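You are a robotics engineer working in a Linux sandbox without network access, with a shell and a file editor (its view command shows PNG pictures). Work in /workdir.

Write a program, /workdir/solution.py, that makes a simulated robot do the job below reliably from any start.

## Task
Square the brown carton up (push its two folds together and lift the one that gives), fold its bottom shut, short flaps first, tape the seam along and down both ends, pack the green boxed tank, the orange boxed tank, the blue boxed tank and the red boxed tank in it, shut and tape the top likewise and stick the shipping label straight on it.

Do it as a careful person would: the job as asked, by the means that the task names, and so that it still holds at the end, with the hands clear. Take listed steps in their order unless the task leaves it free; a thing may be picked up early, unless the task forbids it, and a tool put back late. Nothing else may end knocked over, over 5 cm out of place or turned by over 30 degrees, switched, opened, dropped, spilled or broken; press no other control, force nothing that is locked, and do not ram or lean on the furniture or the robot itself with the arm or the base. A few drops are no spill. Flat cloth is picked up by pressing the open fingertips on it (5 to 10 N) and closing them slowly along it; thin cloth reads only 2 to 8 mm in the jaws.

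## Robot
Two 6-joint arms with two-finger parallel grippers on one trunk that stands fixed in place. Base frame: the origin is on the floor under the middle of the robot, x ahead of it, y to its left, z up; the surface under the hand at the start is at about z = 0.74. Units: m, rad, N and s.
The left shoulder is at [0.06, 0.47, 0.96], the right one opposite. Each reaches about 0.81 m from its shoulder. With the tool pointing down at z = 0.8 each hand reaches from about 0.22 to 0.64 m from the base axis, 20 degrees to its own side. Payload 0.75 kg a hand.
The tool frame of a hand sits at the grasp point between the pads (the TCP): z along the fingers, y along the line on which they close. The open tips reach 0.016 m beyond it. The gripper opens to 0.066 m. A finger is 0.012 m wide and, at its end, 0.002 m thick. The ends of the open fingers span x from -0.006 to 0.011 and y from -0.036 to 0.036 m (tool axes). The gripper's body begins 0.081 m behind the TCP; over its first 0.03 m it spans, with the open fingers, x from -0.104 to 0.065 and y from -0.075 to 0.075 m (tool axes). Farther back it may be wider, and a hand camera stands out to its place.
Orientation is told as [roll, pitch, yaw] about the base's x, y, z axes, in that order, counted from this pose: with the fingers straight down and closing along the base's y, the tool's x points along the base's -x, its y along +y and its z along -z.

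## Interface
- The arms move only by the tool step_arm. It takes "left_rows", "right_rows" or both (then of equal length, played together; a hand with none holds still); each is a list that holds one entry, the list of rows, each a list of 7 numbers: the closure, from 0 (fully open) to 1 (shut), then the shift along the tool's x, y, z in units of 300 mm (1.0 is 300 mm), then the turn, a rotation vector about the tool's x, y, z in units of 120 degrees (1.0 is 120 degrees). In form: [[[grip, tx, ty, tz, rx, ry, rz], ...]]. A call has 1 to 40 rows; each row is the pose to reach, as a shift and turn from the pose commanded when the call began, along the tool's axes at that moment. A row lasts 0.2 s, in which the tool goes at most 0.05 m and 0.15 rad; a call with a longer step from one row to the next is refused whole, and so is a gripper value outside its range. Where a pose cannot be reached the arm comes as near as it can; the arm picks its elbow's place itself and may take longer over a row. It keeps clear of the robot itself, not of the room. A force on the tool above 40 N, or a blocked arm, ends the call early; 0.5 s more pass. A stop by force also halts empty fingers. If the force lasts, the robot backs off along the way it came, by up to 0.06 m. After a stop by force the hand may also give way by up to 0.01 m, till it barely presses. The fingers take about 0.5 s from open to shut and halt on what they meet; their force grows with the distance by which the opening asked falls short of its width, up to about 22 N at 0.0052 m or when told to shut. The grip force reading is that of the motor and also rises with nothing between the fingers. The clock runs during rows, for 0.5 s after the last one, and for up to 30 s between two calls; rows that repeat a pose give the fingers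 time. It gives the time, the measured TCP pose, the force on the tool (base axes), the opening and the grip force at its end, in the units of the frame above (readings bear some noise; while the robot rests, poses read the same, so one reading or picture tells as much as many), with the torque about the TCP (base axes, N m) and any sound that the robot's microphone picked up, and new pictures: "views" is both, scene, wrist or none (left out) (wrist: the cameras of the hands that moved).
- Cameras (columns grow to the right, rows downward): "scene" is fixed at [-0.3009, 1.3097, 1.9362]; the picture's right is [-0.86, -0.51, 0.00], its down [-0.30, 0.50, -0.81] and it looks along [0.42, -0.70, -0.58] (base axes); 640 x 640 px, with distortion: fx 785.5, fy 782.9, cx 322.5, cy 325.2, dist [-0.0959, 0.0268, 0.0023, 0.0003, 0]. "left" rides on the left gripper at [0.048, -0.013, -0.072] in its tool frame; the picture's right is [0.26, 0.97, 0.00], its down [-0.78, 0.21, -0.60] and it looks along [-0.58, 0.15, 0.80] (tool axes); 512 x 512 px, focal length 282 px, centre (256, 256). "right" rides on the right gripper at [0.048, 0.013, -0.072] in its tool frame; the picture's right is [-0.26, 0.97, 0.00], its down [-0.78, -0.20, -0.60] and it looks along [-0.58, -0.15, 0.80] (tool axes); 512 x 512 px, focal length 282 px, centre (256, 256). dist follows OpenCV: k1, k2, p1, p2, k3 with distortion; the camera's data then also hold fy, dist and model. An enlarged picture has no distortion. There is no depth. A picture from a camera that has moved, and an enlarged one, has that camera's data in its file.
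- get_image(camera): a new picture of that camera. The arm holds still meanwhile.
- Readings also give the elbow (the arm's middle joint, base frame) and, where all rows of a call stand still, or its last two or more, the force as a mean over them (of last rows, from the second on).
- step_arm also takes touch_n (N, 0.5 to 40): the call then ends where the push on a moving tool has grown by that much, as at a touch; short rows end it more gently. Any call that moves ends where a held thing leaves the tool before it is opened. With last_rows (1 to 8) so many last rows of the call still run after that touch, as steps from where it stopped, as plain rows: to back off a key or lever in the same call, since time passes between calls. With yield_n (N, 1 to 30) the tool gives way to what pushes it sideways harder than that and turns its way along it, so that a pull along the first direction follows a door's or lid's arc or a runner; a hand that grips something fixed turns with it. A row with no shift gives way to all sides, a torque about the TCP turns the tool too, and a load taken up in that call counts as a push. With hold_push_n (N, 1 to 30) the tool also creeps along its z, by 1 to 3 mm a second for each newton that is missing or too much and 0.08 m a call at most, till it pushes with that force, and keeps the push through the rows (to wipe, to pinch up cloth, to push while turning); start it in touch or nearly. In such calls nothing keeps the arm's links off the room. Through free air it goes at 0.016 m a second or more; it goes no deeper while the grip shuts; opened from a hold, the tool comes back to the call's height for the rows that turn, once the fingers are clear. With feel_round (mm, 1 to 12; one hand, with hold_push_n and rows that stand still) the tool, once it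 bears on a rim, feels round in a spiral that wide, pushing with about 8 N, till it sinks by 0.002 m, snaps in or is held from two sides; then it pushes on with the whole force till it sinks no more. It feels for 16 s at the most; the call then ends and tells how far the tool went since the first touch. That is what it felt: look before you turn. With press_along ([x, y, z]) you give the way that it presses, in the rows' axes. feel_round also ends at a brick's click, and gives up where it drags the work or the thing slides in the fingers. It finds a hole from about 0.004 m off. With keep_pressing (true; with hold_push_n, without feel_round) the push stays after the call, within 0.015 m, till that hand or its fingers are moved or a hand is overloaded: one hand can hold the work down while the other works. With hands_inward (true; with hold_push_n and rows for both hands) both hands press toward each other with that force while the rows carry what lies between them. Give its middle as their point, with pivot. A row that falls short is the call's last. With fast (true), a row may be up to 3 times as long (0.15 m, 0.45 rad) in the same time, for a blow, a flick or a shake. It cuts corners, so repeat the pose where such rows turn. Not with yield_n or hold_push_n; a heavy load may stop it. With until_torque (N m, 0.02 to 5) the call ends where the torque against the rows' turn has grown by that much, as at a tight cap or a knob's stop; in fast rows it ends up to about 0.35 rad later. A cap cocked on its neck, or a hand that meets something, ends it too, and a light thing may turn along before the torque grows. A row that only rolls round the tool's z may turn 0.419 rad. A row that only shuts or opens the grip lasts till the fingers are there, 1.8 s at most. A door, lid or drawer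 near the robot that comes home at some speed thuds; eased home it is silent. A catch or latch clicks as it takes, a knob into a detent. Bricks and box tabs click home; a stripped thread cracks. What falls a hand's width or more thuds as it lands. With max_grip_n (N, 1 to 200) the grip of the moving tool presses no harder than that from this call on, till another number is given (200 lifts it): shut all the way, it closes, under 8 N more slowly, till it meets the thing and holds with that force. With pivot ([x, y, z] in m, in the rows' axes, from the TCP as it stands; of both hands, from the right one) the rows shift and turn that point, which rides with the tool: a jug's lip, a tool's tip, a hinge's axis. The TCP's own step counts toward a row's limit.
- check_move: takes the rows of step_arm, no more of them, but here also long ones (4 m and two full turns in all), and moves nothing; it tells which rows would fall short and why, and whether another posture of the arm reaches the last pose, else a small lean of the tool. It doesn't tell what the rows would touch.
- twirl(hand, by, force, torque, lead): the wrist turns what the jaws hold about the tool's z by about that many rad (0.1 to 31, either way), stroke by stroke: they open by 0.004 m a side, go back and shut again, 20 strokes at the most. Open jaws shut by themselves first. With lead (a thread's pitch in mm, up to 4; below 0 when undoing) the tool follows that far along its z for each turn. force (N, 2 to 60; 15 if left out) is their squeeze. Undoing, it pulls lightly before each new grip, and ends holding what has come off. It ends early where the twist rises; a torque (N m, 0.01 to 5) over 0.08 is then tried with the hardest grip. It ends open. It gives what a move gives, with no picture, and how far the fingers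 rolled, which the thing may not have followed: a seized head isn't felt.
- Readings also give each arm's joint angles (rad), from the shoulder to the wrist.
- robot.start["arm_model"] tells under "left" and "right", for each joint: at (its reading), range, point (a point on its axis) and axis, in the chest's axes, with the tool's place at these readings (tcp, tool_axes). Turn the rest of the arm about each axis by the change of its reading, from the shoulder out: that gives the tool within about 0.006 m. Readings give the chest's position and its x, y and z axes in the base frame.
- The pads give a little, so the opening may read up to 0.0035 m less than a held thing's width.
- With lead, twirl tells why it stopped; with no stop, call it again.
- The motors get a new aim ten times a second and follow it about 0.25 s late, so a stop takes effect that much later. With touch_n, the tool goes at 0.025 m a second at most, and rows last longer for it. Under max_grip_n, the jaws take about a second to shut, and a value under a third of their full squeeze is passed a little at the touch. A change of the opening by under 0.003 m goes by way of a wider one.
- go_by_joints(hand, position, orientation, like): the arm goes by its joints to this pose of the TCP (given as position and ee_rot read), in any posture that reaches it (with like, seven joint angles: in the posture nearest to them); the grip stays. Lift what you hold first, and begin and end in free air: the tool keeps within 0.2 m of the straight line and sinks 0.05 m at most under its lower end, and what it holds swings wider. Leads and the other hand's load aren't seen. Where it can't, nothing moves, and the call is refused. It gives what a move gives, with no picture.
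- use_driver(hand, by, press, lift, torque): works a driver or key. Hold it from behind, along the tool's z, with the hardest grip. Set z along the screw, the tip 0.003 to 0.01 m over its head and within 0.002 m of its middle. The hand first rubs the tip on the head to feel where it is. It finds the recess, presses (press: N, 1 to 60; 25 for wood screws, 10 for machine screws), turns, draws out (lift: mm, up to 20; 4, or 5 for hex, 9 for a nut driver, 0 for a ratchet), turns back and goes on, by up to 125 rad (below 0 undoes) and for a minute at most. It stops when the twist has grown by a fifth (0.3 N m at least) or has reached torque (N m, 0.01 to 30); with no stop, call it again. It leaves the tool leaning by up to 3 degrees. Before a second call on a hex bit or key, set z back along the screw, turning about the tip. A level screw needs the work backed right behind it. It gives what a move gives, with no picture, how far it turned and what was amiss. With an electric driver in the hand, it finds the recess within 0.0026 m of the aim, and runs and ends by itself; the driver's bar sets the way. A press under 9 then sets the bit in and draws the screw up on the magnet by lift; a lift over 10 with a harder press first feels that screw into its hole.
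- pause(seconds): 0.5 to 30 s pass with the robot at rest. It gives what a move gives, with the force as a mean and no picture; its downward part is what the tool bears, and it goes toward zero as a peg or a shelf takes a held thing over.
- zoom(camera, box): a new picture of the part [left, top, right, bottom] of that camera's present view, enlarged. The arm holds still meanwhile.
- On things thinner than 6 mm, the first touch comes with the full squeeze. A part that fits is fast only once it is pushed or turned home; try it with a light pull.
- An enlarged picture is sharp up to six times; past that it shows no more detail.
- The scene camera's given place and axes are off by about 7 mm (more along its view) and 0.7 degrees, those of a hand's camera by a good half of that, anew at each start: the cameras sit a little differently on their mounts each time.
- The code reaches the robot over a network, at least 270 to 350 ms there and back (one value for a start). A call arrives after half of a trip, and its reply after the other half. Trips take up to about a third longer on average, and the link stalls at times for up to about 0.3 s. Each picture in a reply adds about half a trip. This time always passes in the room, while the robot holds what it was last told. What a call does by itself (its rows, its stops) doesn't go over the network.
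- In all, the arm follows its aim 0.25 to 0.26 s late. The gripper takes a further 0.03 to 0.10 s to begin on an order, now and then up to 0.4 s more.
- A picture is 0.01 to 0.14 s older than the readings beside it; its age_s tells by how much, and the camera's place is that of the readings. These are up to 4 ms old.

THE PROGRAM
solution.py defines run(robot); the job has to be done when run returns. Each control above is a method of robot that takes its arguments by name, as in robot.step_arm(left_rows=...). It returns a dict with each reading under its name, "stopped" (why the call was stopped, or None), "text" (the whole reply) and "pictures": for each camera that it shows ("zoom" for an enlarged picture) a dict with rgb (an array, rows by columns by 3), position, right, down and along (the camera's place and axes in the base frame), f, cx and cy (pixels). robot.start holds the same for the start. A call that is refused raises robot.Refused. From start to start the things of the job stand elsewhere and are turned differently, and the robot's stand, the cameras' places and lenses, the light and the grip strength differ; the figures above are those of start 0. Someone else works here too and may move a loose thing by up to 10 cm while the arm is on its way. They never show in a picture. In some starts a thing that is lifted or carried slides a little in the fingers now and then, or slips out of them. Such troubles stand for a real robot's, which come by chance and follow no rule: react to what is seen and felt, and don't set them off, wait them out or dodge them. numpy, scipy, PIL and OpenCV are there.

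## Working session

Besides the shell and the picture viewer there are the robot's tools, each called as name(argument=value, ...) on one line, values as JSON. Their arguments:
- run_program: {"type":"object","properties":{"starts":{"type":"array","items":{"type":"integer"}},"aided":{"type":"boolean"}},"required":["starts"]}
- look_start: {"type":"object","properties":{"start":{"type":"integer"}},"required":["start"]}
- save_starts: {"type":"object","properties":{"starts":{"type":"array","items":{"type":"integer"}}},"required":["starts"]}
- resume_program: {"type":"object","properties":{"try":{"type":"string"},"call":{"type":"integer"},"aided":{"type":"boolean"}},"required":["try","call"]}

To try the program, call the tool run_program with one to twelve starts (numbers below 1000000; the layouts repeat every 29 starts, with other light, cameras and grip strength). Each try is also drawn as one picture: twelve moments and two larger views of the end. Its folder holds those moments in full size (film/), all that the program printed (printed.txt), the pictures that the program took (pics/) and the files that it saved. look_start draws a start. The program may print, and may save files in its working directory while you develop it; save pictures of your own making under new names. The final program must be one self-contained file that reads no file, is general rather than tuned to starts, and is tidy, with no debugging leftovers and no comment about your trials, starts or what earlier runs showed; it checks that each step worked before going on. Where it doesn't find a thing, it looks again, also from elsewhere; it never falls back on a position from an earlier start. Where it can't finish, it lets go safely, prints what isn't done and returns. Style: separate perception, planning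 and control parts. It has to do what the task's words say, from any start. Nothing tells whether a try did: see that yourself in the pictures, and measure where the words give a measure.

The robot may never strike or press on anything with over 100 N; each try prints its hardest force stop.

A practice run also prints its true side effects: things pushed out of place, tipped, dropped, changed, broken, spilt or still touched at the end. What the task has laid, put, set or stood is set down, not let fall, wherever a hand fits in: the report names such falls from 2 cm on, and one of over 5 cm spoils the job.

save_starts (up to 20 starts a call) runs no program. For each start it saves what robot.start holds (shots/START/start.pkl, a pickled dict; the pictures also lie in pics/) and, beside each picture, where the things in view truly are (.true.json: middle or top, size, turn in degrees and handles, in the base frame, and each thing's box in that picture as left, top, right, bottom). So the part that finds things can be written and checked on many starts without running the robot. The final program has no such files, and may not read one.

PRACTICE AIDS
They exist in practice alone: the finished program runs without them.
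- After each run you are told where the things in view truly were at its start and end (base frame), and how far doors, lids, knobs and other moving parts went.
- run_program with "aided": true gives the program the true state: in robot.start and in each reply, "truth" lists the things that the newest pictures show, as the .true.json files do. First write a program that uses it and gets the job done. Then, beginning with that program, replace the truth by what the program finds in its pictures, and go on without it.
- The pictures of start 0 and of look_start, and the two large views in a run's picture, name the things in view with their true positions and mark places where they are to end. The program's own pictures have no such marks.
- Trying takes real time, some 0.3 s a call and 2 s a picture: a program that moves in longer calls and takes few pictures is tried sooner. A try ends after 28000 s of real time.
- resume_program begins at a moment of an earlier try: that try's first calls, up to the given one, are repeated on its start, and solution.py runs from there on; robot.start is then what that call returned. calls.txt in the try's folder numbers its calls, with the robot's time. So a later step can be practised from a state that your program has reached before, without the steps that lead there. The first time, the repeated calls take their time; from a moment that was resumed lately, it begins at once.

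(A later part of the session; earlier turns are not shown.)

```bash
cd /workdir && sed -n 278,495p src/7_job.py
```

```text
def shift_carton(bench, seen, place):
    """Slide the standing carton between the fingertips to a place, or half the way if it has far to turn."""
    rig, start, end = bench.rig, seen.frame, spot(place, seen.frame[2, 3])
    end = blend(start, end, 1 if apart(start, end)[1] < 53 * DEG else 0.5)
    holds = plan_shift(start, end, bench.blocks("carton", "flaps"), bench.obstacles["flaps"])
    force = 8 if bench.flaps[4:].any() else 6       # walls with open flaps at both ends are weaker

    def go(share, push, speed=0.08, **where):
        frame = blend(start, end, share)
        rig.move({hand: on_wall(frame, hold, **where) for hand, hold in holds.items()}, speed=speed, spin=0.4,
                 push=inward(frame[:3, :3] @ heading(holds["left"][0] * DEG), push))

    rig.set_jaws(left=FULL_OPENING, right=FULL_OPENING)
    bench.travel({hand: on_wall(start, hold, 0.02) for hand, hold in holds.items()})
    go(0, 0, 0.04)
    go(0, force)
    for share in np.linspace(0, 1, 2 + int(apart(start, end)[1] / 0.3))[1:]:
        go(share, force, rise=0.002)
    go(1, force, rise=-0.002)
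    go(1, 0, 0.05, out=0.02)
    bench.note_standing_carton(end, seen.form)


def bring_carton(bench, place):
    """Have the carton stand at a place; returns its sighting there."""
    for _ in range(6):
        seen = bench.find_carton()
        if is_near(seen.frame, spot(place, seen.frame[2, 3]), 0.012, 5):
            return seen
        shift_carton(bench, seen, place)
    raise Trouble("the carton doesn't stay where it is put")


def square_up(bench):
    clear_work_area(bench)
    angle = 0
    for force in (26, 24, 27, 23, 29, 25):
        with recovering(bench):
            lift_fold(bench, bring_flat_carton(bench, angle), force)
        frame, angle = bench.find_lying_carton(20)
        if angle > 13:
            with recovering(bench):
                stand_up(bench, frame, angle)
                if abs(bench.find_carton().form[0]) < 12 * DEG:
                    return
            bench.places["carton"] = frame
            angle = bench.find_lying_carton(25)[1]
    raise Trouble("the carton can't be squared up")


def crease_short_flaps(bench):
    """Bend the upper short flaps in past level, so that they stay nearly flat."""
    rig, rim = bench.rig, shifted(bench.places["carton"], SHORT_HINGE * EZ)
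    rig.set_jaws(left=FULL_OPENING, right=0 if faces_away(rim) else FULL_OPENING)
    bench.travel(on_short_flaps(rim, 0, 0.028))
    rig.move(paths([on_short_flaps(rim, *step) for step in ((0, 0.008), (20, 0.002), (45, 0))]), speed=0.05)
    rig.move(paths([on_short_flaps(rim, angle) for angle in (65, 85, 105, 126)]), speed=0.05, push={hand: -4 * EZ for hand in HANDS})
    rig.wait(7)
    rig.move(paths([on_short_flaps(rim, *step) for step in ((100, 0), (70, 0), (60, 0.01), (60, 0.07))]), speed=0.08, push=NO_PUSH)
    rig.set_jaws(right=FULL_OPENING)
    bench.flaps[SHORT_FLAPS] = 75


def fold_long_flaps(bench):
    """Fold the upper long flaps over the short ones, which the right hand holds down till the first one covers them."""
    rig, seen = bench.rig, bring_carton(bench, bench.work_spot)
    rim = shifted(seen.frame, SHORT_HINGE * EZ)
    angles = np.clip(seen.form[1 + LONG_FLAPS] / DEG - 2, bench.flaps[LONG_FLAPS], 20)
    left_way, right_way = (onto_long_edge(hand, rim, angle) for hand, angle in zip(HANDS, angles))
    rig.set_jaws(left=0)
    bench.travel({"right": over_seam(rim, 0, 0.11), "left": left_way[0]})
    rig.move({"right": over_seam(rim, 0, 0.01)}, speed=0.08)
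    rig.move({"right": over_seam(rim, -0.003, -0.034)}, speed=0.03, push={"right": -3 * EZ})
    rig.move({"left": left_way[1:]}, speed=0.04)
    rig.move({"left": [on_long_edge("left", rim, angle) for angle in (31, 43)]}, speed=0.04, push={"left": -4 * EZ})
    rig.move({"right": [over_seam(rim, *step) for step in ((-0.008, -0.015), (-0.015, 0.01), (-0.025, 0.06, 75), (-0.04, 0.12, 70))]},
             speed=0.06, push={"right": 0 * EZ})
    rig.move({"left": [on_long_edge("left", rim, angle) for angle in (50, 60, 75, 90)]}, speed=0.05, opening={"right": 0})
    bench.travel({"right": right_way[0]})
    rig.move({"left": [on_long_edge("left", rim, angle) for angle in (75, 60, 45)]
              + [on_long_edge("left", rim, 45, 0.01), on_long_face(rim, 45, 0.02)]}, speed=0.08, push={"left": 0 * EZ})
    rig.move({"left": [on_long_face(rim, angle) for angle in (45, 60, 75, 91)]}, speed=0.06, push={"left": -4 * EZ})
    rig.push({"left": -10 * EZ})
    rig.move({"right": right_way[1:]}, speed=0.04)
    rig.move({"right": [on_long_edge("right", rim, angle) for angle in (31, 43, 50, 60, 75, 90)]}, speed=0.045, push={"right": -4 * EZ})
    rig.wait(6)
    heights = [rig[hand].tip[2] - rim[2, 3] for hand in HANDS]
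    rig.move({"right": [on_long_edge("right", rim, angle) for angle in (75, 60, 45)] + [on_long_edge("right", rim, 45, 0.04)]},
             speed=0.08, push={"right": 0 * EZ})
    rig.move({"left": [on_long_face(rim, angle) for angle in (75, 60, 45)] + [on_long_face(rim, 45, 0.03)]},
             speed=0.08, push={"left": 0 * EZ})
    rig.set_jaws(left=FULL_OPENING, right=FULL_OPENING)
    if not all(-0.008 < height < 0.025 for height in heights):
        raise Trouble("the flaps don't go down")
    bench.flaps[LONG_FLAPS] = 50


def lift_gun(bench, grip, width, way):
    """From above the tape gun, go down to it, grip it where it is so wide, and lift it."""
    rig = bench.rig
    rig.move({"right": way[1]}, speed=0.06)
    rig.settle("right")
    rig.set_jaws(right=0)
    if abs(rig["right"].width - width) > 0.2 * width:
        rig.set_jaws(right=FULL_OPENING)
        raise Trouble("the jaws have missed the tape gun")
    rig["right"].carry("gun", grip)
    del bench.obstacles["gun"]
    rig.move({"right": way[2:]}, speed=0.1, spin=0.5)


def take_gun(bench):
    """Grip the tape gun by its handle and raise it."""
    rig, expected, blocks = bench.rig, bench.places["gun"], bench.blocks("gun")[1:]
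    rig.set_jaws(right=0.055)
    for _ in range(4):
        lying = bench.find("gun", gun_parts, ["right"], 62, 0.24, swing=1.2).frame
        bench.note("gun", lying)
        dip, way = plan_gun_grasp(lying, blocks)
        bench.travel({"right": way[0]}, rest=1)
        seen = locate(gun_parts, lying, [rig.picture("right")])
        if not seen.good or apart(seen.frame, lying)[0] < 0.012:
            break
        bench.note("gun", seen.frame)
    if bench.gun_home is None:
        bench.gun_home = blend(expected, lying, 0.5)
    bench.gun_way = plan_gun_grasp(bench.gun_home, blocks, [dip])[1][::-1]
    lift_gun(bench, gun_grip(dip), HANDLE_WIDTH, way)


def put_gun_back(bench):
    rig, way = bench.rig, bench.gun_way
    bench.park("left")
    bench.travel({"right": way[0]})
    rig.move({"right": way[:-1]}, speed=0.08, spin=0.5)
    rig["right"].carry(None)
    rig.move({"right": way[-2]})
    rig.set_jaws(right=min(rig["right"].width + 0.023, FULL_OPENING))
    rig.move({"right": way[-1]}, speed=0.08)
    bench.note("gun", bench.gun_home)
    rig.set_jaws(right=FULL_OPENING)


def fetch_gun(bench):
    """If the tape gun has slipped out, lay it back where it belongs."""
    if not bench.gun_fallen:
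        return
    bench.park("left")
    for _ in range(5):
        rest = bench.find_fallen_gun()
        if rest == GUN_RESTS[0] and is_near(bench.places["gun"], bench.gun_home, 0.045, 22):
            bench.gun_fallen = False
            return bench.note("gun", bench.places["gun"])
        with recovering(bench):
            place = bench.find("gun", fallen_gun_parts(rest), ["right"], 62, 0.28).frame
            grip, width, way, bench.gun_way = plan_gun_return(place, rest, bench.gun_home, bench.blocks("gun")[1:])
            bench.rig.set_jaws(right=min(width + 0.023, FULL_OPENING))
            bench.travel({"right": way[0]})
            bench.rig.settle("right")
            lift_gun(bench, grip, width, way)
            put_gun_back(bench)
    raise Trouble("the fallen tape gun can't be laid back")


def seen_grip(bench, top, grip):
    """The gun sags in the jaws as it is raised: show it to the left camera, and return the grip as it is."""
    rig = bench.rig
    bench.travel({"right": gun_on(top, -0.17, 0.07, 110) @ grip})
    neck = rig["right"].tool @ inverse(grip) @ pose(GUN_NECK)
    for aside in (0, 15, -15):
        pictures = bench.look(["left"], apply(top, (0, -0.17, 0.08)), 25, 0.26, azimuth=yaw_of(top) / DEG - 90 + aside)
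        seen = fit(held_gun_parts, neck, np.zeros(0), [0.006, 0.0005, 0.002, 0.01, 0.03, 0.004], pictures, (20, 14, 9, 5, 3, 2))
        if seen.support > 0.45 and seen.count > 30:
            return pose(GUN_NECK) @ inverse(seen.frame) @ rig["right"].tool
    raise Trouble("the tape gun isn't to be seen in the hand")


def run_tape(bench, carton):
    """Roll tape up the far end, along the seam and down the near end, and cut it."""
    top = top_of(carton)
    rig, planned, (across, ahead, _) = bench.rig, bench.rig["right"].grip, top[:3, :3].T
    grip = seen_grip(bench, top, planned)
    end, height = OUTSIDE[1] + ROLLER_RADIUS - 0.004, ROLLER_RADIUS - 0.002

    def tools(steps):
        return [within_reach("right", shifted(gun_on(top, *step), 0.003 * across) @ grip, apply(inverse(grip), ROLLER), np.sign(step[0]))
                for step in steps]

    def beside(y, z):       # as nearly level as the table allows, which levers least on the jaws
        return y, z, np.interp(top[2, 3] + z - TABLE, (0.05, 0.065, 0.085), (26, 21, 16) if y > 0 else (143, 146, 151))

    def lead(*steps):
        rig.move({"right": tools(steps)}, speed=0.05, push=NO_PUSH)

    def roll(way, force, steps, run_out=()):
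        rig.stroke("right", tools(steps), axes(way, x=across), force, tools(run_out))

    bench.travel({"left": holding_down(top, -0.003, 0.075, 0.07)})
    lead((-0.185, 0.02, 130), beside(-0.17, -0.055))
    rig.move({"left": holding_down(top, -0.003, 0.075, 0.025)}, speed=0.05)
    rig.move({"left": holding_down(top, -0.002, 0.075, 0)}, speed=0.03, opening={"left": 0.04}, push={"left": -14 * EZ})
    roll(ahead, 4.3, [beside(-end, z) for z in (-0.055, -0.04, -0.023, -0.006)], [beside(-end, 0.002)])
    lead((-end - 0.004, 0.015, 135), (-0.128, 0.022, 115), (-0.11, 0.018, 85))
    roll(-EZ, 6, [(y, height, 79) for y in (-0.109, -0.085, -0.055, -0.025)])
    rig.move({"left": holding_down(top, 0, 0.075, 0.04)}, speed=0.05, push=NO_PUSH, opening={"left": FULL_OPENING})
    bench.flaps[:4] = 90
    bench.note_standing_carton(carton)
    bench.travel({"left": holding_down(top, 0.062, 0.025, 0.025, 50, -160)})
    rig.move({"left": holding_down(top, 0.062, 0.025, 0, 50, -160)}, speed=0.03, push={"left": -12 * EZ})
    grip = blend(grip, planned, 0.3)
    roll(-EZ, 6, [(y, height, handle) for y, handle in ((-0.02, 79), (0.01, 78), (0.04, 77), (0.068, 73), (0.092, 66))],
         [(0.108, height, 58), (0.118, height, 50)])
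    lead((0.132, 0.016, 40), (end + 0.009, 0.01, 28), beside(end + 0.01, -0.012))
    roll(-ahead, 4.3, [beside(end, z) for z in (-0.012, -0.025, -0.04, -0.053)])
    lead((end + 0.004, -0.055, 45), (end + 0.006, -0.055, 60), (end + 0.014, -0.055, 80))
    lead((0.2, -0.055, 60), (0.24, -0.055, 60))
    rig.move({"left": holding_down(top, 0.08, 0.03, 0.03, 50, -160)}, speed=0.1, push=NO_PUSH)
```

```bash
cd /workdir && cat src/2_things.py && cat src/5_plans.py
```

```text
# ======================================================================
# The things of the job, as lists of (paint, corners of a convex part)
# ======================================================================

TABLE = 0.74
LONG, SHORT, FLAP, BOARD = 0.25, 0.16, 0.08, 0.003    # the carton's inner sides, its flaps, its thickness
LONG_HINGE, SHORT_HINGE = 0.0505, 0.047               # from the middle of the walls
OUTSIDE = np.array([SHORT / 2, LONG / 2, LONG_HINGE]) + BOARD    # half the size of the shut carton
TANK = np.array([0.115, 0.052, 0.042])
TANK_PAINTS = ("green", "orange", "blue", "red")
LABEL = np.array([0.114, 0.076])
LABEL_HEIGHT = 0.075                                  # on its feeder
GUN_HEIGHT = 0.029                                    # of its middle, as it lies
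GUN_WIDTH, HANDLE_WIDTH = 0.054, 0.022
ROLL, ROLL_RADIUS = np.array([0.031, 0.009, 0]), 0.0535
ROLLER, ROLLER_RADIUS = np.array([0.141, -0.05, 0]), 0.012
GUN_NECK = np.array([-0.04, -0.0185, -0.016])         # where the fingertips hold the handle
GUN_RESTS = ((0, 0), (-90, -22), (90, 6))             # its roll and pitch (degrees): on its side plate, and on either edge
EXTENTS = {"gun": [((-0.04, -0.065, -0.03), (0.155, 0.063, 0.028)), ((-0.155, -0.03, -0.03), (-0.03, -0.007, 0.015))],
           "label": [((-0.057, -0.06, -0.075), (0.086, 0.06, 0.002))], **dict.fromkeys(TANK_PAINTS, [(-TANK / 2, TANK / 2)])}
GUN_SPHERES = np.array([[0.031, 0.009, 0, 0.06], [0.137, -0.043, 0, 0.032], [0.095, -0.025, 0, 0.035],
                        [-0.09, -0.018, 0, 0.02], [-0.135, -0.018, 0, 0.02]])
TANK_SPHERES = np.array([[x, 0, 0, 0.037] for x in (-0.038, 0, 0.038)])
LABEL_SPHERES = np.array([[-0.025, 0, 0, 0.045], [0.025, 0, -0.015, 0.05]])
LOADS = {  # covering spheres, mass, centre of mass and working point of what a hand may hold
    None: (np.zeros((0, 4)), 0, 0 * EZ, 0 * EZ), "label": (LABEL_SPHERES, 0, 0 * EZ, 0 * EZ),
    "gun": (GUN_SPHERES, 0.33, np.array([0.02, -0.01, 0]), ROLLER), **dict.fromkeys(TANK_PAINTS, (TANK_SPHERES, 0.05, 0 * EZ, 0 * EZ))}


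def box(low, high):
    return np.array([[x, y, z] for x in (low[0], high[0]) for y in (low[1], high[1]) for z in (low[2], high[2])], float)


def drum(centre, radius, heights):
    return np.array([centre + radius * heading(angle) + z * EZ for angle in np.arange(32) * np.pi / 16 for z in heights])


def carton_parts(form):
    """The carton about its middle: y along the seam, z up its tube.

    form: the skew of the short walls, then the angles of the upper and of the lower flaps, each in the
    order +x, +y, -x, -y; a flap is open at 0 and shut at a right angle.
    """
    across, parts = heading(form[0]), []
    sides = [(across * SHORT / 2, EY, LONG, LONG_HINGE), (EY * LONG / 2, -across, SHORT, SHORT_HINGE)]
    sides += [(-middle, -along, length, hinge) for middle, along, length, hinge in sides]
    for k, (middle, along, length, hinge) in enumerate(sides):
        wall = pose(middle, axes(EZ, y=along))
        parts.append(apply(wall, box((0, -length / 2, -hinge), (BOARD, length / 2, hinge))))
        for end, angle in ((1, form[1 + k]), (-1, form[5 + k])):
            flap = box((0, BOARD - length / 2, 0), (BOARD, length / 2 - BOARD, end * FLAP))
            parts.append(apply(wall @ pose(end * hinge * EZ, turn(-end * angle * EY)), flap))
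    return [("card", corners) for corners in parts]


def top_of(carton):
    return shifted(carton, OUTSIDE[2] * EZ)


def lying_parts(form):
    """The carton on a long wall, opened by the angle form[0]: x along its tube, y to the lower fold, z up."""
    middle = SHORT / 2 * np.array([0, -np.cos(form[0]), np.sin(form[0])]) + BOARD * EZ
    frame = pose(middle, axes(EX, x=EZ))
    return [(paint, apply(frame, corners)) for paint, corners in carton_parts(np.r_[90 * DEG - form[0], np.zeros(8)])]


def tank_parts(paint):
    """The model of a boxed tank's upper face, about the middle of the box; a form makes it wider."""
    def parts(form):
        size = TANK + sum(form) * EY
        return [(paint, box(size * (-0.5, -0.5, 0.5), size / 2))]
    return parts


def gun_parts(form):
    """The tape gun: x from the handle to the roller, z along the roller."""
    handle = np.vstack([box((-0.1535, -0.0295 + cut, -0.011 - cut), (-0.031, -0.0075 - cut, 0.011 + cut)) for cut in (0, 0.004)])
    return [("plastic", handle), ("tape", drum(ROLL, ROLL_RADIUS, (-0.024, 0.024))), ("plastic", drum(ROLL, 0.0365, (0.025,)))]


def gun_on_table(frame):
    """A pose of the gun, raised or lowered till the gun touches the table."""
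    hull = np.vstack([drum(ROLLER, ROLLER_RADIUS, (-0.029, 0.027)), drum(ROLL, ROLL_RADIUS, (-0.026, 0.025)),
                      box((-0.041, -0.034, -0.029), (0, 0.021, -0.027))])
    return shifted(frame, (TABLE - apply(frame, hull)[:, 2].min()) * EZ)


def resting_gun(roll, pitch):
    """The gun's pose in a level frame at the height of its middle as it lies."""
    return shifted(gun_on_table(pose(rotation=turn(roll * DEG * EX) @ turn(pitch * DEG * EZ))), -(TABLE + GUN_HEIGHT) * EZ)


def fallen_gun_parts(rest):
    parts = [(paint, apply(resting_gun(*rest), corners)) for paint, corners in gun_parts(())]
    return lambda form: parts


def held_gun_parts(form):
    """The gun about its neck, with the tape that runs down to the roller."""
    band = np.vstack([drum(ROLLER, ROLLER_RADIUS, (-0.024, 0.024)), drum(ROLL - ROLL_RADIUS * EY, 0, (-0.024, 0.024))[:2]])
    return [(paint, corners - GUN_NECK) for paint, corners in gun_parts(form)[:2] + [("tape", band)]]


def label_parts(form):
    """The label about its middle: x away from its free end, z out of its face."""
    return [("white", box((*-LABEL / 2, 0), (*LABEL / 2, 0)))]


def feeder_parts(form):
    """The label with the rim of its feeder."""
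    rims = [((-0.025, side * 0.042, 0), (0.08, side * 0.055, 0)) for side in (-1, 1)] + [((0.062, -0.05, 0), (0.08, 0.05, 0))]
    return label_parts(form) + [("feeder", box(*rim)) for rim in rims]


def finger_parts(opening, length):
    """So much of both fingers' ends, in the tool frame."""
    tip = box((-0.0016, -0.0006, 0.0169), (0.0083, 0.0004, 0.0169))
    root = tip + length * box((-0.338, 0.088, -1), (0.208, 0.413, -1))
    return [("dark", (np.vstack([tip, root]) + EY * opening / 2) * (1, side, 1)) for side in (-1, 1)]


def flat_parts(form):
    """The upper face of the flat carton."""
    parts = [corners for _, corners in lying_parts([2 * DEG])]
    return [("lit card", corners[4:]) for corners in parts[:3] + parts[9:]]


# ======================================================================
# Planning: the hands' poses on the things (angles in degrees)
# ======================================================================

TURN_SPOT = (0.405, -0.05, 168)    # the carton's x and y, and its seam's azimuth
PACK_SPOT = (0.406, -0.011, 183)
NEAREST_TANK = 0.19                # y from which on a tank leaves room for the carton at these spots
BERTHS = ([-0.036], [0.034, -0.04, 0.038], [-0.027, 0.04, -0.037], [0.028])    # each tank's way along the carton's floor
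LABEL_PLACE = (-0.036, -0.02)      # x and y on the shut carton
AT_FOLDS = (0.135, -0.297)         # y just outside the folds of the flat carton
PARKED = {hand: forward(hand, np.array([10 * side, -20, 100, 0, 90, 0]) * DEG) for hand, side in SIDE.items()}


def spot(place, height):
    x, y, azimuth = place
    return pose((x, y, height), turn(EZ * (azimuth - 90) * DEG))


def work_spot(edge, gun):
    """Where both hands reach all flaps, with the carton well on the table and clear of the lying gun."""
    return np.clip(edge + 0.08, 0.408, 0.423), np.clip(gun[1, 3] + 0.232, -0.065, -0.03), 137


def best_of(plan, *choices):
    """The best plan over all combinations of choices; `plan` gives its merit first."""
    return max((plan(*choice) for choice in product(*choices)), key=lambda option: option[0])[1:]


def paths(steps):
    """From a list of poses by hand to lists by hand."""
    return {hand: [step[hand] for step in steps] for hand in steps[0]}


def inward(to_left, force):
    return {hand: -side * force * to_left for hand, side in SIDE.items()}


def within_reach(hand, tool, point=TIP, way=None):
    """A tool pose that is swung round a point of it, toward the shoulder or a given way, if the arm is too short."""
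    place = apply(tool, point)
    way = way or np.sign(np.cross(tool[:3, 2], place - SHOULDER[hand])[2])
    for swing in range(12):
        swung = about(place, way * swing * DEG * EZ) @ tool
        (q, _), spare = postures(hand, swung)
        if spare > 0.014 and joint_room(q) > 0.09:
            break
    return swung


def on_flat(frame, ys, zs, right_dip=80):
    """Both hands steep on the middle line of the lying carton, with the inner edges of their tips at these y and z."""
    return {"left": frame @ tip_at((0, ys[0], zs[0]), pointing(-90, 72, 180), 1),
            "right": frame @ tip_at((0, ys[1], zs[1]), pointing(90, right_dip), -1)}


def dragging_flat(frame, zs, far):
    """Both hands on the lying carton; if it lies far off, the left one presses nearer and leans."""
    tools = on_flat(frame, (0.07, -0.2), zs)
    if far:
        tools["left"] = frame @ tip_at((-0.04, 0.1, zs[0]), pointing(-60, 58, 180), 1)
    return tools


def between_tips(frame, left, right):
    """The lying carton's frame once it has slid along with the fingertips at its folds."""
    left, right = apply(inverse(frame), [left, right])
    return frame @ pose(((left[0] + right[0]) / 2, left[1] - 0.137, 0))


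def lifting_fold(frame, heights, angle, slack=0.0):
    """The left hand stops the lower fold while the right one has the other fold raised to this angle."""
    y, z = -0.118 - slack - 0.163 * cos(angle) - BOARD * sin(angle), 0.161 * sin(angle) - 0.004
    off_table = np.interp(angle, (15, 55), (0.0005, 0.005))
    return on_flat(frame, (0.135, y), (heights[0] + off_table, heights[1] + z), 76)


def diagonal(angle):
    """Length of the line between the two folds of the carton opened so far, and its angle with a long wall."""
    along, across = LONG + SHORT * cos(angle), SHORT * sin(angle)
    return np.hypot(along, across), np.arctan2(across, along) / DEG


def cradles(frame, middle, angle, slope, dips, gaps, backs=(0, 0)):
    """Each hand has one fold between its open fingertips; the line between the folds has this middle and slope."""
    span, inner = diagonal(angle)
    tools = {}
    for (hand, side), dip, gap, back in zip(SIDE.items(), dips, gaps, backs):
        upper, lower = (angle - inner + slope, inner - slope)[::side]
        over, under = np.tan(min(89, upper + dip) * DEG), np.tan(max(0, lower - dip) * DEG)
        fold = middle + side * (span / 2 + BOARD + back) * np.array([0, cos(slope), -sin(slope)])
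        rotation, depth = pointing(-90 * side, dip, -90 * side), gap / (over + under)
        upward = rotation[:, 1] * np.sign(rotation[2, 1])
        tools[hand] = frame @ tip_at(fold + depth * rotation[:, 2] + (gap / 2 - depth * under) * upward, rotation)
    return tools


def lying_cradles(frame, angle, backs=(0, 0)):
    span, inner = diagonal(angle)
    middle = np.array([0, 0.13 - span / 2 * cos(inner), 0.001 + span / 2 * sin(inner)])
    return cradles(frame, middle, angle, inner, (np.clip(58, 86 - angle, 90 - angle), 70), (FULL_OPENING,) * 2, backs)


def rocked_cradles(frame, angle, dip, gaps):
    """The carton rests on its lower corner with both folds at one height."""
    return cradles(frame, np.array([0, -0.08, 0.008 + LONG * sin(diagonal(angle)[1])]), angle, 0, (dip, dip), gaps)


def rolled_cradles(middle, angle, roll, back=0.0):
    """The carton hangs by its folds, rolled about the line between them, which is the y axis of `middle`."""
    dips = 15 * cos(roll) + np.array([-0.6, 1]) * (angle / 2 - diagonal(angle)[1]) * sin(roll)
    tools = cradles(middle @ about(0 * EZ, roll * DEG * EY), 0 * EZ, angle, 0, dips, (FULL_OPENING,) * 2, (back, back))
    return {hand: tool @ about(TIP, -EY * 20 * DEG * sin(roll)) for hand, tool in tools.items()}


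def squaring_room():
    """Points on the ends of the flat carton, and on the fingers that open it."""
    rim = [(x, y, 0.003) for x in np.linspace(-0.13, 0.13, 9) for y in (0.128, 0.085, 0.045, -0.288)]
    tools = [*on_flat(np.eye(4), AT_FOLDS, (0, 0)).values()]
    tools += [lying_cradles(pose(x * EX), 25, (0.003, 0))["left"] for x in (0.005, 0.02)]
    fingers = [apply(tool, corners[8::3]) for tool in tools
               for length in (0, 0.02, 0.04, 0.055) for _, corners in finger_parts(FULL_OPENING, length)]
    return np.array(rim), np.vstack(fingers)


def roomy_place(frame, edge, blocks):
    """Where the flat carton leaves room for the fingers at its folds, near enough for the arms to push hard."""
    options = np.array([(x, frame[1, 3] + y, yaw) for x in np.arange(max(edge + 0.07, 0.39), 0.47, 0.01)
                        for y in np.arange(-0.08, 0.141, 0.005) for yaw in (-0.1, -0.05, 0, 0.05, 0.1)])
    places = [pose((x, y, TABLE), turn(yaw * EZ)) for x, y, yaw in options]

    def lack(points):
        gaps = gaps_to(np.vstack([apply(place, points) for place in places])[:, None], 0, blocks).min(axis=1)
        return np.maximum(0.012 - gaps, 0).reshape(len(places), -1)

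    rim, fingers = map(lack, squaring_room())
    off_middle = np.abs(options - (0.405, np.clip(frame[1, 3], 0.02, 0.08), 0))
    return places[np.argmin(8 * rim.max(axis=1) + 0.1 * (rim.sum(axis=1) + fingers.sum(axis=1)) + off_middle @ (0.12, 0.03, 0.04))]


def in_the_way(tank, flat):
    """Whether a tank lies too near where the flat carton is opened or the standing one is worked on."""
    room = apply(flat, np.vstack(squaring_room()))
    return tank[1, 3] < NEAREST_TANK or gaps_to(room[None], 0, [block(-TANK / 2, TANK / 2, tank)]).min() < 0.004


def on_wall(frame, hold, out=0.0, rise=0.0):
    """Both fingertips on a wall of the standing carton; hold: the wall's azimuth, the hand's dip and its lean to the side."""
    azimuth, dip, lean = hold
    normal = heading(azimuth * DEG)
    rotation = turn(normal * lean * DEG) @ pointing(azimuth + 180, dip)
    return frame @ tip_at(normal * (OUTSIDE + out) + (0.008 + rise) * EZ, rotation, -1)


def plan_shift(start, end, blocks, flaps):
    """The two hands' holds on opposite walls with which the carton is best slid between two places."""
    def one(hand, *hold):
        tools = [on_wall(blend(start, end, share), hold, out) for share, out in ((0, 0.02), (0, 0), (0.5, 0), (1, 0), (1, 0.02))]
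        return (min(comfort(hand, tools), 10 * clearance(hand, tools, FULL_OPENING, blocks), 0.15)
                - 0.001 * (abs(hold[2]) + abs(hold[1] - 44))
                + 3 * min(clearance(hand, tools[:2], FULL_OPENING, flaps), 0.004)), hold

    def both(azimuth):
        merits, holds = zip(*(max(one(hand, azimuth + 90 - 90 * side, dip, lean)
                                  for dip in range(20, 69, 12) for lean in range(-60, 61, 20)) for hand, side in SIDE.items()))
        return min(merits), *holds
    return dict(zip(HANDS, best_of(both, (0, 90))))


def on_short_flaps(rim, angle, lift=0.0):
    """The fingertips on the two short flaps, bent so far. The right hand comes from the side where its flap faces away."""
    tools = {}
    for hand, side in SIDE.items():
        radius, rotation, off = np.interp(angle, (45, 126), (0.055, 0.046)), pointing(-90 * side, 48), 0.0055 + lift
        if faces_away(rim) and side < 0:
            radius, rotation = 0.056, pointing(0, np.interp(angle, (0, 85), (62, 78)))
        place = (0.002, side * (LONG / 2 - radius * sin(angle) + off * cos(angle)), radius * cos(angle) + off * sin(angle))
        tools[hand] = rim @ tip_at(place, rotation)
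    return {**tools, "left": within_reach("left", tools["left"])}


def faces_away(rim):
    return rim[0, 1] < -0.3


def over_seam(rim, x, z, dip=78):
    """The right hand steep over the middle of the carton."""
    return rim @ tip_at((x, 0, z), pointing(0, dip))


def by_long_flap(hand, rim, x, z, dip):
    """A hand reaching in flat over the long wall on its own side."""
    if hand == "left":
        return within_reach(hand, rim @ tip_at((x, 0.05, z), pointing(190, dip, 180), -1))
    return rim @ tip_at((-x, -0.02, z), pointing(22, dip, 180), -1)


def on_long_edge(hand, rim, angle, lift=0.0):
    """The underside of the shut fingers bears on the edge of a long flap that is bent so far."""
    return by_long_flap(hand, rim, 0.062 - 0.074 * sin(angle), np.interp(angle, (10, 40, 50), (0.001, 0.001, 0.0065))
                        + 0.081 * cos(angle) + lift, np.interp(angle, (0, 40, 90), (6, 10, 21)))


def onto_long_edge(hand, rim, angle):
    """The way from outside onto the edge of a long flap that stands at this angle, and on till it leans in."""
    x, z = 0.061 - 0.074 * sin(angle), 0.013 + 0.081 * cos(angle)
    return ([by_long_flap(hand, rim, x + 0.05, 0.1, 10), by_long_flap(hand, rim, x, z, 6)]
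            + [on_long_edge(hand, rim, bend) for bend in np.linspace(angle + 7, max(angle + 7, 16), 4)])


def on_long_face(rim, angle, lift=0.0):
    """The left fingertips on the face of their long flap."""
    off = 0.004 + lift
    return by_long_flap("left", rim, SHORT / 2 - 0.05 * sin(angle) + off * cos(angle), 0.0035 + 0.05 * cos(angle) + off * sin(angle), 32)


def holding_down(top, x, y, z, dip=60, azimuth=-90):
    """The left fingertips on the shut carton."""
    return within_reach("left", top @ tip_at((x, y, z), pointing(azimuth, dip), 1))


def gun_grip(dip):
    return tip_at(GUN_NECK, pointing(0, dip, 180))


def gun_rotation(azimuth, handle):
    """The upright gun, set to run along an azimuth with its handle so far above that direction."""
    ahead = heading(azimuth * DEG)
    return axes(np.cross(EZ, ahead), x=-(cos(handle) * ahead + sin(handle) * EZ))


def gun_on(top, y, z, handle):
    """The gun with its roller in the plane of the seam."""
    rotation = gun_rotation(90, handle)
    return top @ pose((0, y, z) - rotation @ ROLLER, rotation)


def gun_retreat(top, grip):
    """The hand's way with the gun from the cut back over the seam."""
    return [gun_on(top, *step) @ grip for step in ((0.22, 0.02, 70), (0.16, 0.045, 85), (-0.17, 0.045, 95))]


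def gun_raising(lying, swivel, aside):
    """Poses of the gun as it is swivelled, tipped and rolled upright, its nose on the table, so that it doesn't sag in the jaws."""
    swivelled = shifted(lying @ about(ROLLER, swivel * DEG * EZ), aside * EY)
    tipped, upright = swivelled @ about(GUN_NECK, 14 * DEG * EY), pose(rotation=gun_rotation(180, 80))
    poses = [swivelled]
    for share in np.linspace(0, 1, 11):
        rotation = blend(tipped, upright, share)[:3, :3]
        frame = pose(apply(swivelled, GUN_NECK) - rotation @ GUN_NECK + share * np.array([0.6 - lying[0, 3], 0.06, 0]) / 2, rotation)
        poses.append(shifted(gun_on_table(frame), (0.001 + 0.2 * max(0, share - 0.65)) * EZ))
    return poses


def plan_gun_grasp(lying, blocks, dips=(59, 56, 52)):
    """The grip's dip and the hand's way down to the handle and up with the gun, such that the wrist can follow."""
    def plan(dip, cant, skew, swivel, aside):
        grip, guns, hand = gun_grip(dip), gun_raising(lying, skew + swivel, aside), hand_spheres("right", 0.022)
        tool = lying @ about(GUN_NECK * (1, 1, 0), np.array([cant, 0, skew]) * DEG) @ grip
        way = [shifted(tool, 0.055 * EZ), tool] + [gun @ grip for gun in guns]
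        spheres = np.vstack([GUN_SPHERES, np.c_[apply(grip, hand[:, :3]), hand[:, 3]]])
        gaps = gaps_to(np.array([apply(gun, spheres[:, :3]) for gun in guns]), spheres[:, 3], blocks).min(axis=0)
        return (min(comfort("right", way), 0.1) - 4 * np.maximum(0.012 - gaps, 0).sum()
                - np.abs([dip - 59, cant, skew, swivel, aside - 0.012]) @ (0.008, 0.004, 0.003, 0.0005, 0.3)), dip, way
    return best_of(plan, dips, (0, -4, 4), (0, -6, -12, -18), (0, -12), (0.012, 0, -0.012, -0.024))


def plan_gun_return(place, rest, home, blocks):
    """The grip on a fallen gun, the hand's way to it and up with it, and the way on to its home.

    One that stands on edge is held by its roll, and tipped toward its side plate as it is set down.
    """
    (roll, pitch), start = rest, place @ resting_gun(*rest)
    width, holds = HANDLE_WIDTH, [apply(start, GUN_NECK - back * EX) for back in (0.012, 0.05, 0.095)]
    if roll:
        width, holds = GUN_WIDTH, [apply(start, ROLL) + 0.012 * EZ]

    def plan(hold, lean, flip, laps, shift):
        tool = tip_at(holds[hold], pointing(yaw_of(place) / DEG, 90 - lean, flip))
        grip, end = inverse(start) @ tool, shifted(home, (*shift, 0)) @ pose(rotation=turn(-pitch * DEG * EZ))
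        swing = wrap(yaw_of(end) - yaw_of(place))
        swing -= laps * np.sign(swing) * 2 * np.pi
        carried = [shifted(about(holds[hold], share * swing * EZ) @ start,
                           share * (apply(end @ inverse(place), holds[hold]) - holds[hold]) + 0.19 * EZ) for share in np.linspace(0, 1, 7)]
        tipped = shifted(end @ pose(0.03 * sin(-roll) * EY) @ resting_gun(roll / 2, pitch), 0.002 * EZ)
        guns = [start, *carried, shifted(tipped, 0.08 * EZ), tipped]
        way = [shifted(tool, 0.07 * EZ)] + [gun @ grip for gun in guns] + [tipped @ grip @ pose(-0.06 * EZ)]
        gaps = gaps_to(np.array([apply(gun, GUN_SPHERES[:, :3]) for gun in guns[1:]]), GUN_SPHERES[:, 3], blocks).min(axis=0)
        room = [clearance("right", tools, min(width + 0.023, FULL_OPENING), blocks) for tools in (way[:2], way[-3:])]
        return (min(comfort("right", way), 0.1) - 2 * np.maximum(0.01 - gaps, 0).sum() + 5 * np.minimum(room, 0.005).sum()
                - 0.02 * hold - 0.001 * abs(lean - 20) - 0.005 * abs(swing) - 0.3 * np.abs(shift).sum()), grip, width, way[:3], way[2:]
    return best_of(plan, range(len(holds)), (20, 5, -10), (0, 180), (0, 1), list(product((0, -0.03), (0, -0.025, 0.025))))


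def tank_grip(lean=30, cant=0):
    """The tool in a tank's frame: leaning along it, so that the hand fits between the long flaps. Canted, it reaches further."""
    return tip_at((0.037, 0, TANK[2] / 2 - 0.016 - 0.015 * sin(abs(cant))), turn(cant * DEG * EX) @ pointing(0, 90 - lean))


def plan_tank_grasp(tank, blocks):
    """The pose in which the left hand takes a tank best, from either end, with its lean and cant."""
    def plan(half, lean, cant):
        tool = tank @ pose(rotation=turn(half * np.pi * EZ)) @ tank_grip(lean, cant)
        way = [shifted(tool, 0.07 * EZ), tool]
        return (min(comfort("left", way), 0.13) + 10 * min(clearance("left", way, FULL_OPENING, blocks), 0.005)
                - 0.005 * abs(lean - 30) - 0.1 * bool(cant) - 0.001 * abs(cant)), tool, lean, cant
    return best_of(plan, (0, 1), (30, 24, 36, 18, 12), (0, -12, 12, -24, 24))


def plan_set_down(start, corner, blocks):
    """A free place for a tank, as far left as the table's near left corner allows."""
    places = np.array([pose((x, y, start[2, 3]), rotation) for rotation in (turn(yaw * DEG * EZ) for yaw in range(-120, 60, 15))
                       for x in corner[0] + np.arange(0.04, 0.32, 0.01) for y in np.arange(start[1, 3], corner[1], 0.01)])
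    footprint = np.array([(x, y, 0, 1) for x in np.linspace(-0.075, 0.075, 9) for y in np.linspace(-0.046, 0.046, 5)])
    points = (places @ footprint.T).transpose(0, 2, 1)[..., :3]
    low, high = points.min(axis=1), points.max(axis=1)
    free = (gaps_to(points, 0.004, blocks).min(axis=1) > 0) & (low[:, 0] > corner[0]) & (high[:, 1] < corner[1] + 0.025)
    free &= low[:, 1] > (footprint @ start.T)[:, 1].min() + 0.008
    cost = 0.1 * np.linalg.norm(places[:, :3, 3] - start[:3, 3], axis=1) - low[:, 1]
    for place in places[free][np.argsort(cost[free])[:200]]:
        tools = [shifted(place @ tank_grip(), z * EZ) for z in (0.07, 0)]
        if comfort("left", tools) > 0.2 and clearance("left", tools, FULL_OPENING, blocks) > 0:
            return place
    return start


def inside_long_flaps(carton, xs, z):
    """The shut fingers of both hands behind their long flaps, so far from the seam and so high over the hinges."""
    return {hand: carton @ tip_at((side * x, 0, LONG_HINGE + z), pointing(90 + 90 * side, 70, 180))
            for (hand, side), x in zip(SIDE.items(), xs)}


def in_carton(carton, grip, y, height):
    """The left hand holding a tank across the carton, so high over its floor. Above the flaps it spares its reach."""
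    x, dip = (np.interp(height, (0.11, 0.205), values) for values in ((-0.007, 0.022), (60, 52)))
    tool = pose(rotation=pointing(180, dip))
    corners = apply(tool @ inverse(grip), box(-TANK / 2, TANK / 2))
    return carton @ shifted(tool, (x - corners[:, 0].mean(), y, height - SHORT_HINGE - corners[:, 2].min()))


def pinch(label, x, z, pitch, swing):
    """The right jaws at the free end of a label, one over the other."""
    return label @ pose((x, 0, z), turn(EY * pitch * DEG)) @ tip_at(np.zeros(3), pointing(swing, 0, -90))


def drooping(label):
    """The pose that a label takes when it is held by its end."""
    return label @ about(-0.05 * EX, 13 * DEG * EY)


def label_place(top):
    return top @ pose((*LABEL_PLACE, 0), turn(EZ * 90 * DEG))


def plan_pinch(label, place, blocks):
    """The swing and pitch with which the right hand both takes the label and lays it best."""
    def merit(swing, pitch):
        taking = [pinch(label, x, z, pitch, swing) for x, z in ((-0.075, 0), (-0.045, 0), (-0.06, 0.1))]
        laying = [pinch(place, -0.04, z, tilt, swing) for z, tilt in ((0.09, 15), (0.007, 28))]
        return (min(comfort("right", taking), comfort("right", laying), 0.2) - 0.004 * (pitch - 25) - 0.001 * abs(swing + 35)
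                + 10 * min(clearance("right", taking[:2], 0.016, blocks), 0.008))
    return max(((swing, pitch) for swing in range(-65, 0, 10) for pitch in (25, 30, 35, 40)), key=lambda option: merit(*option))
```

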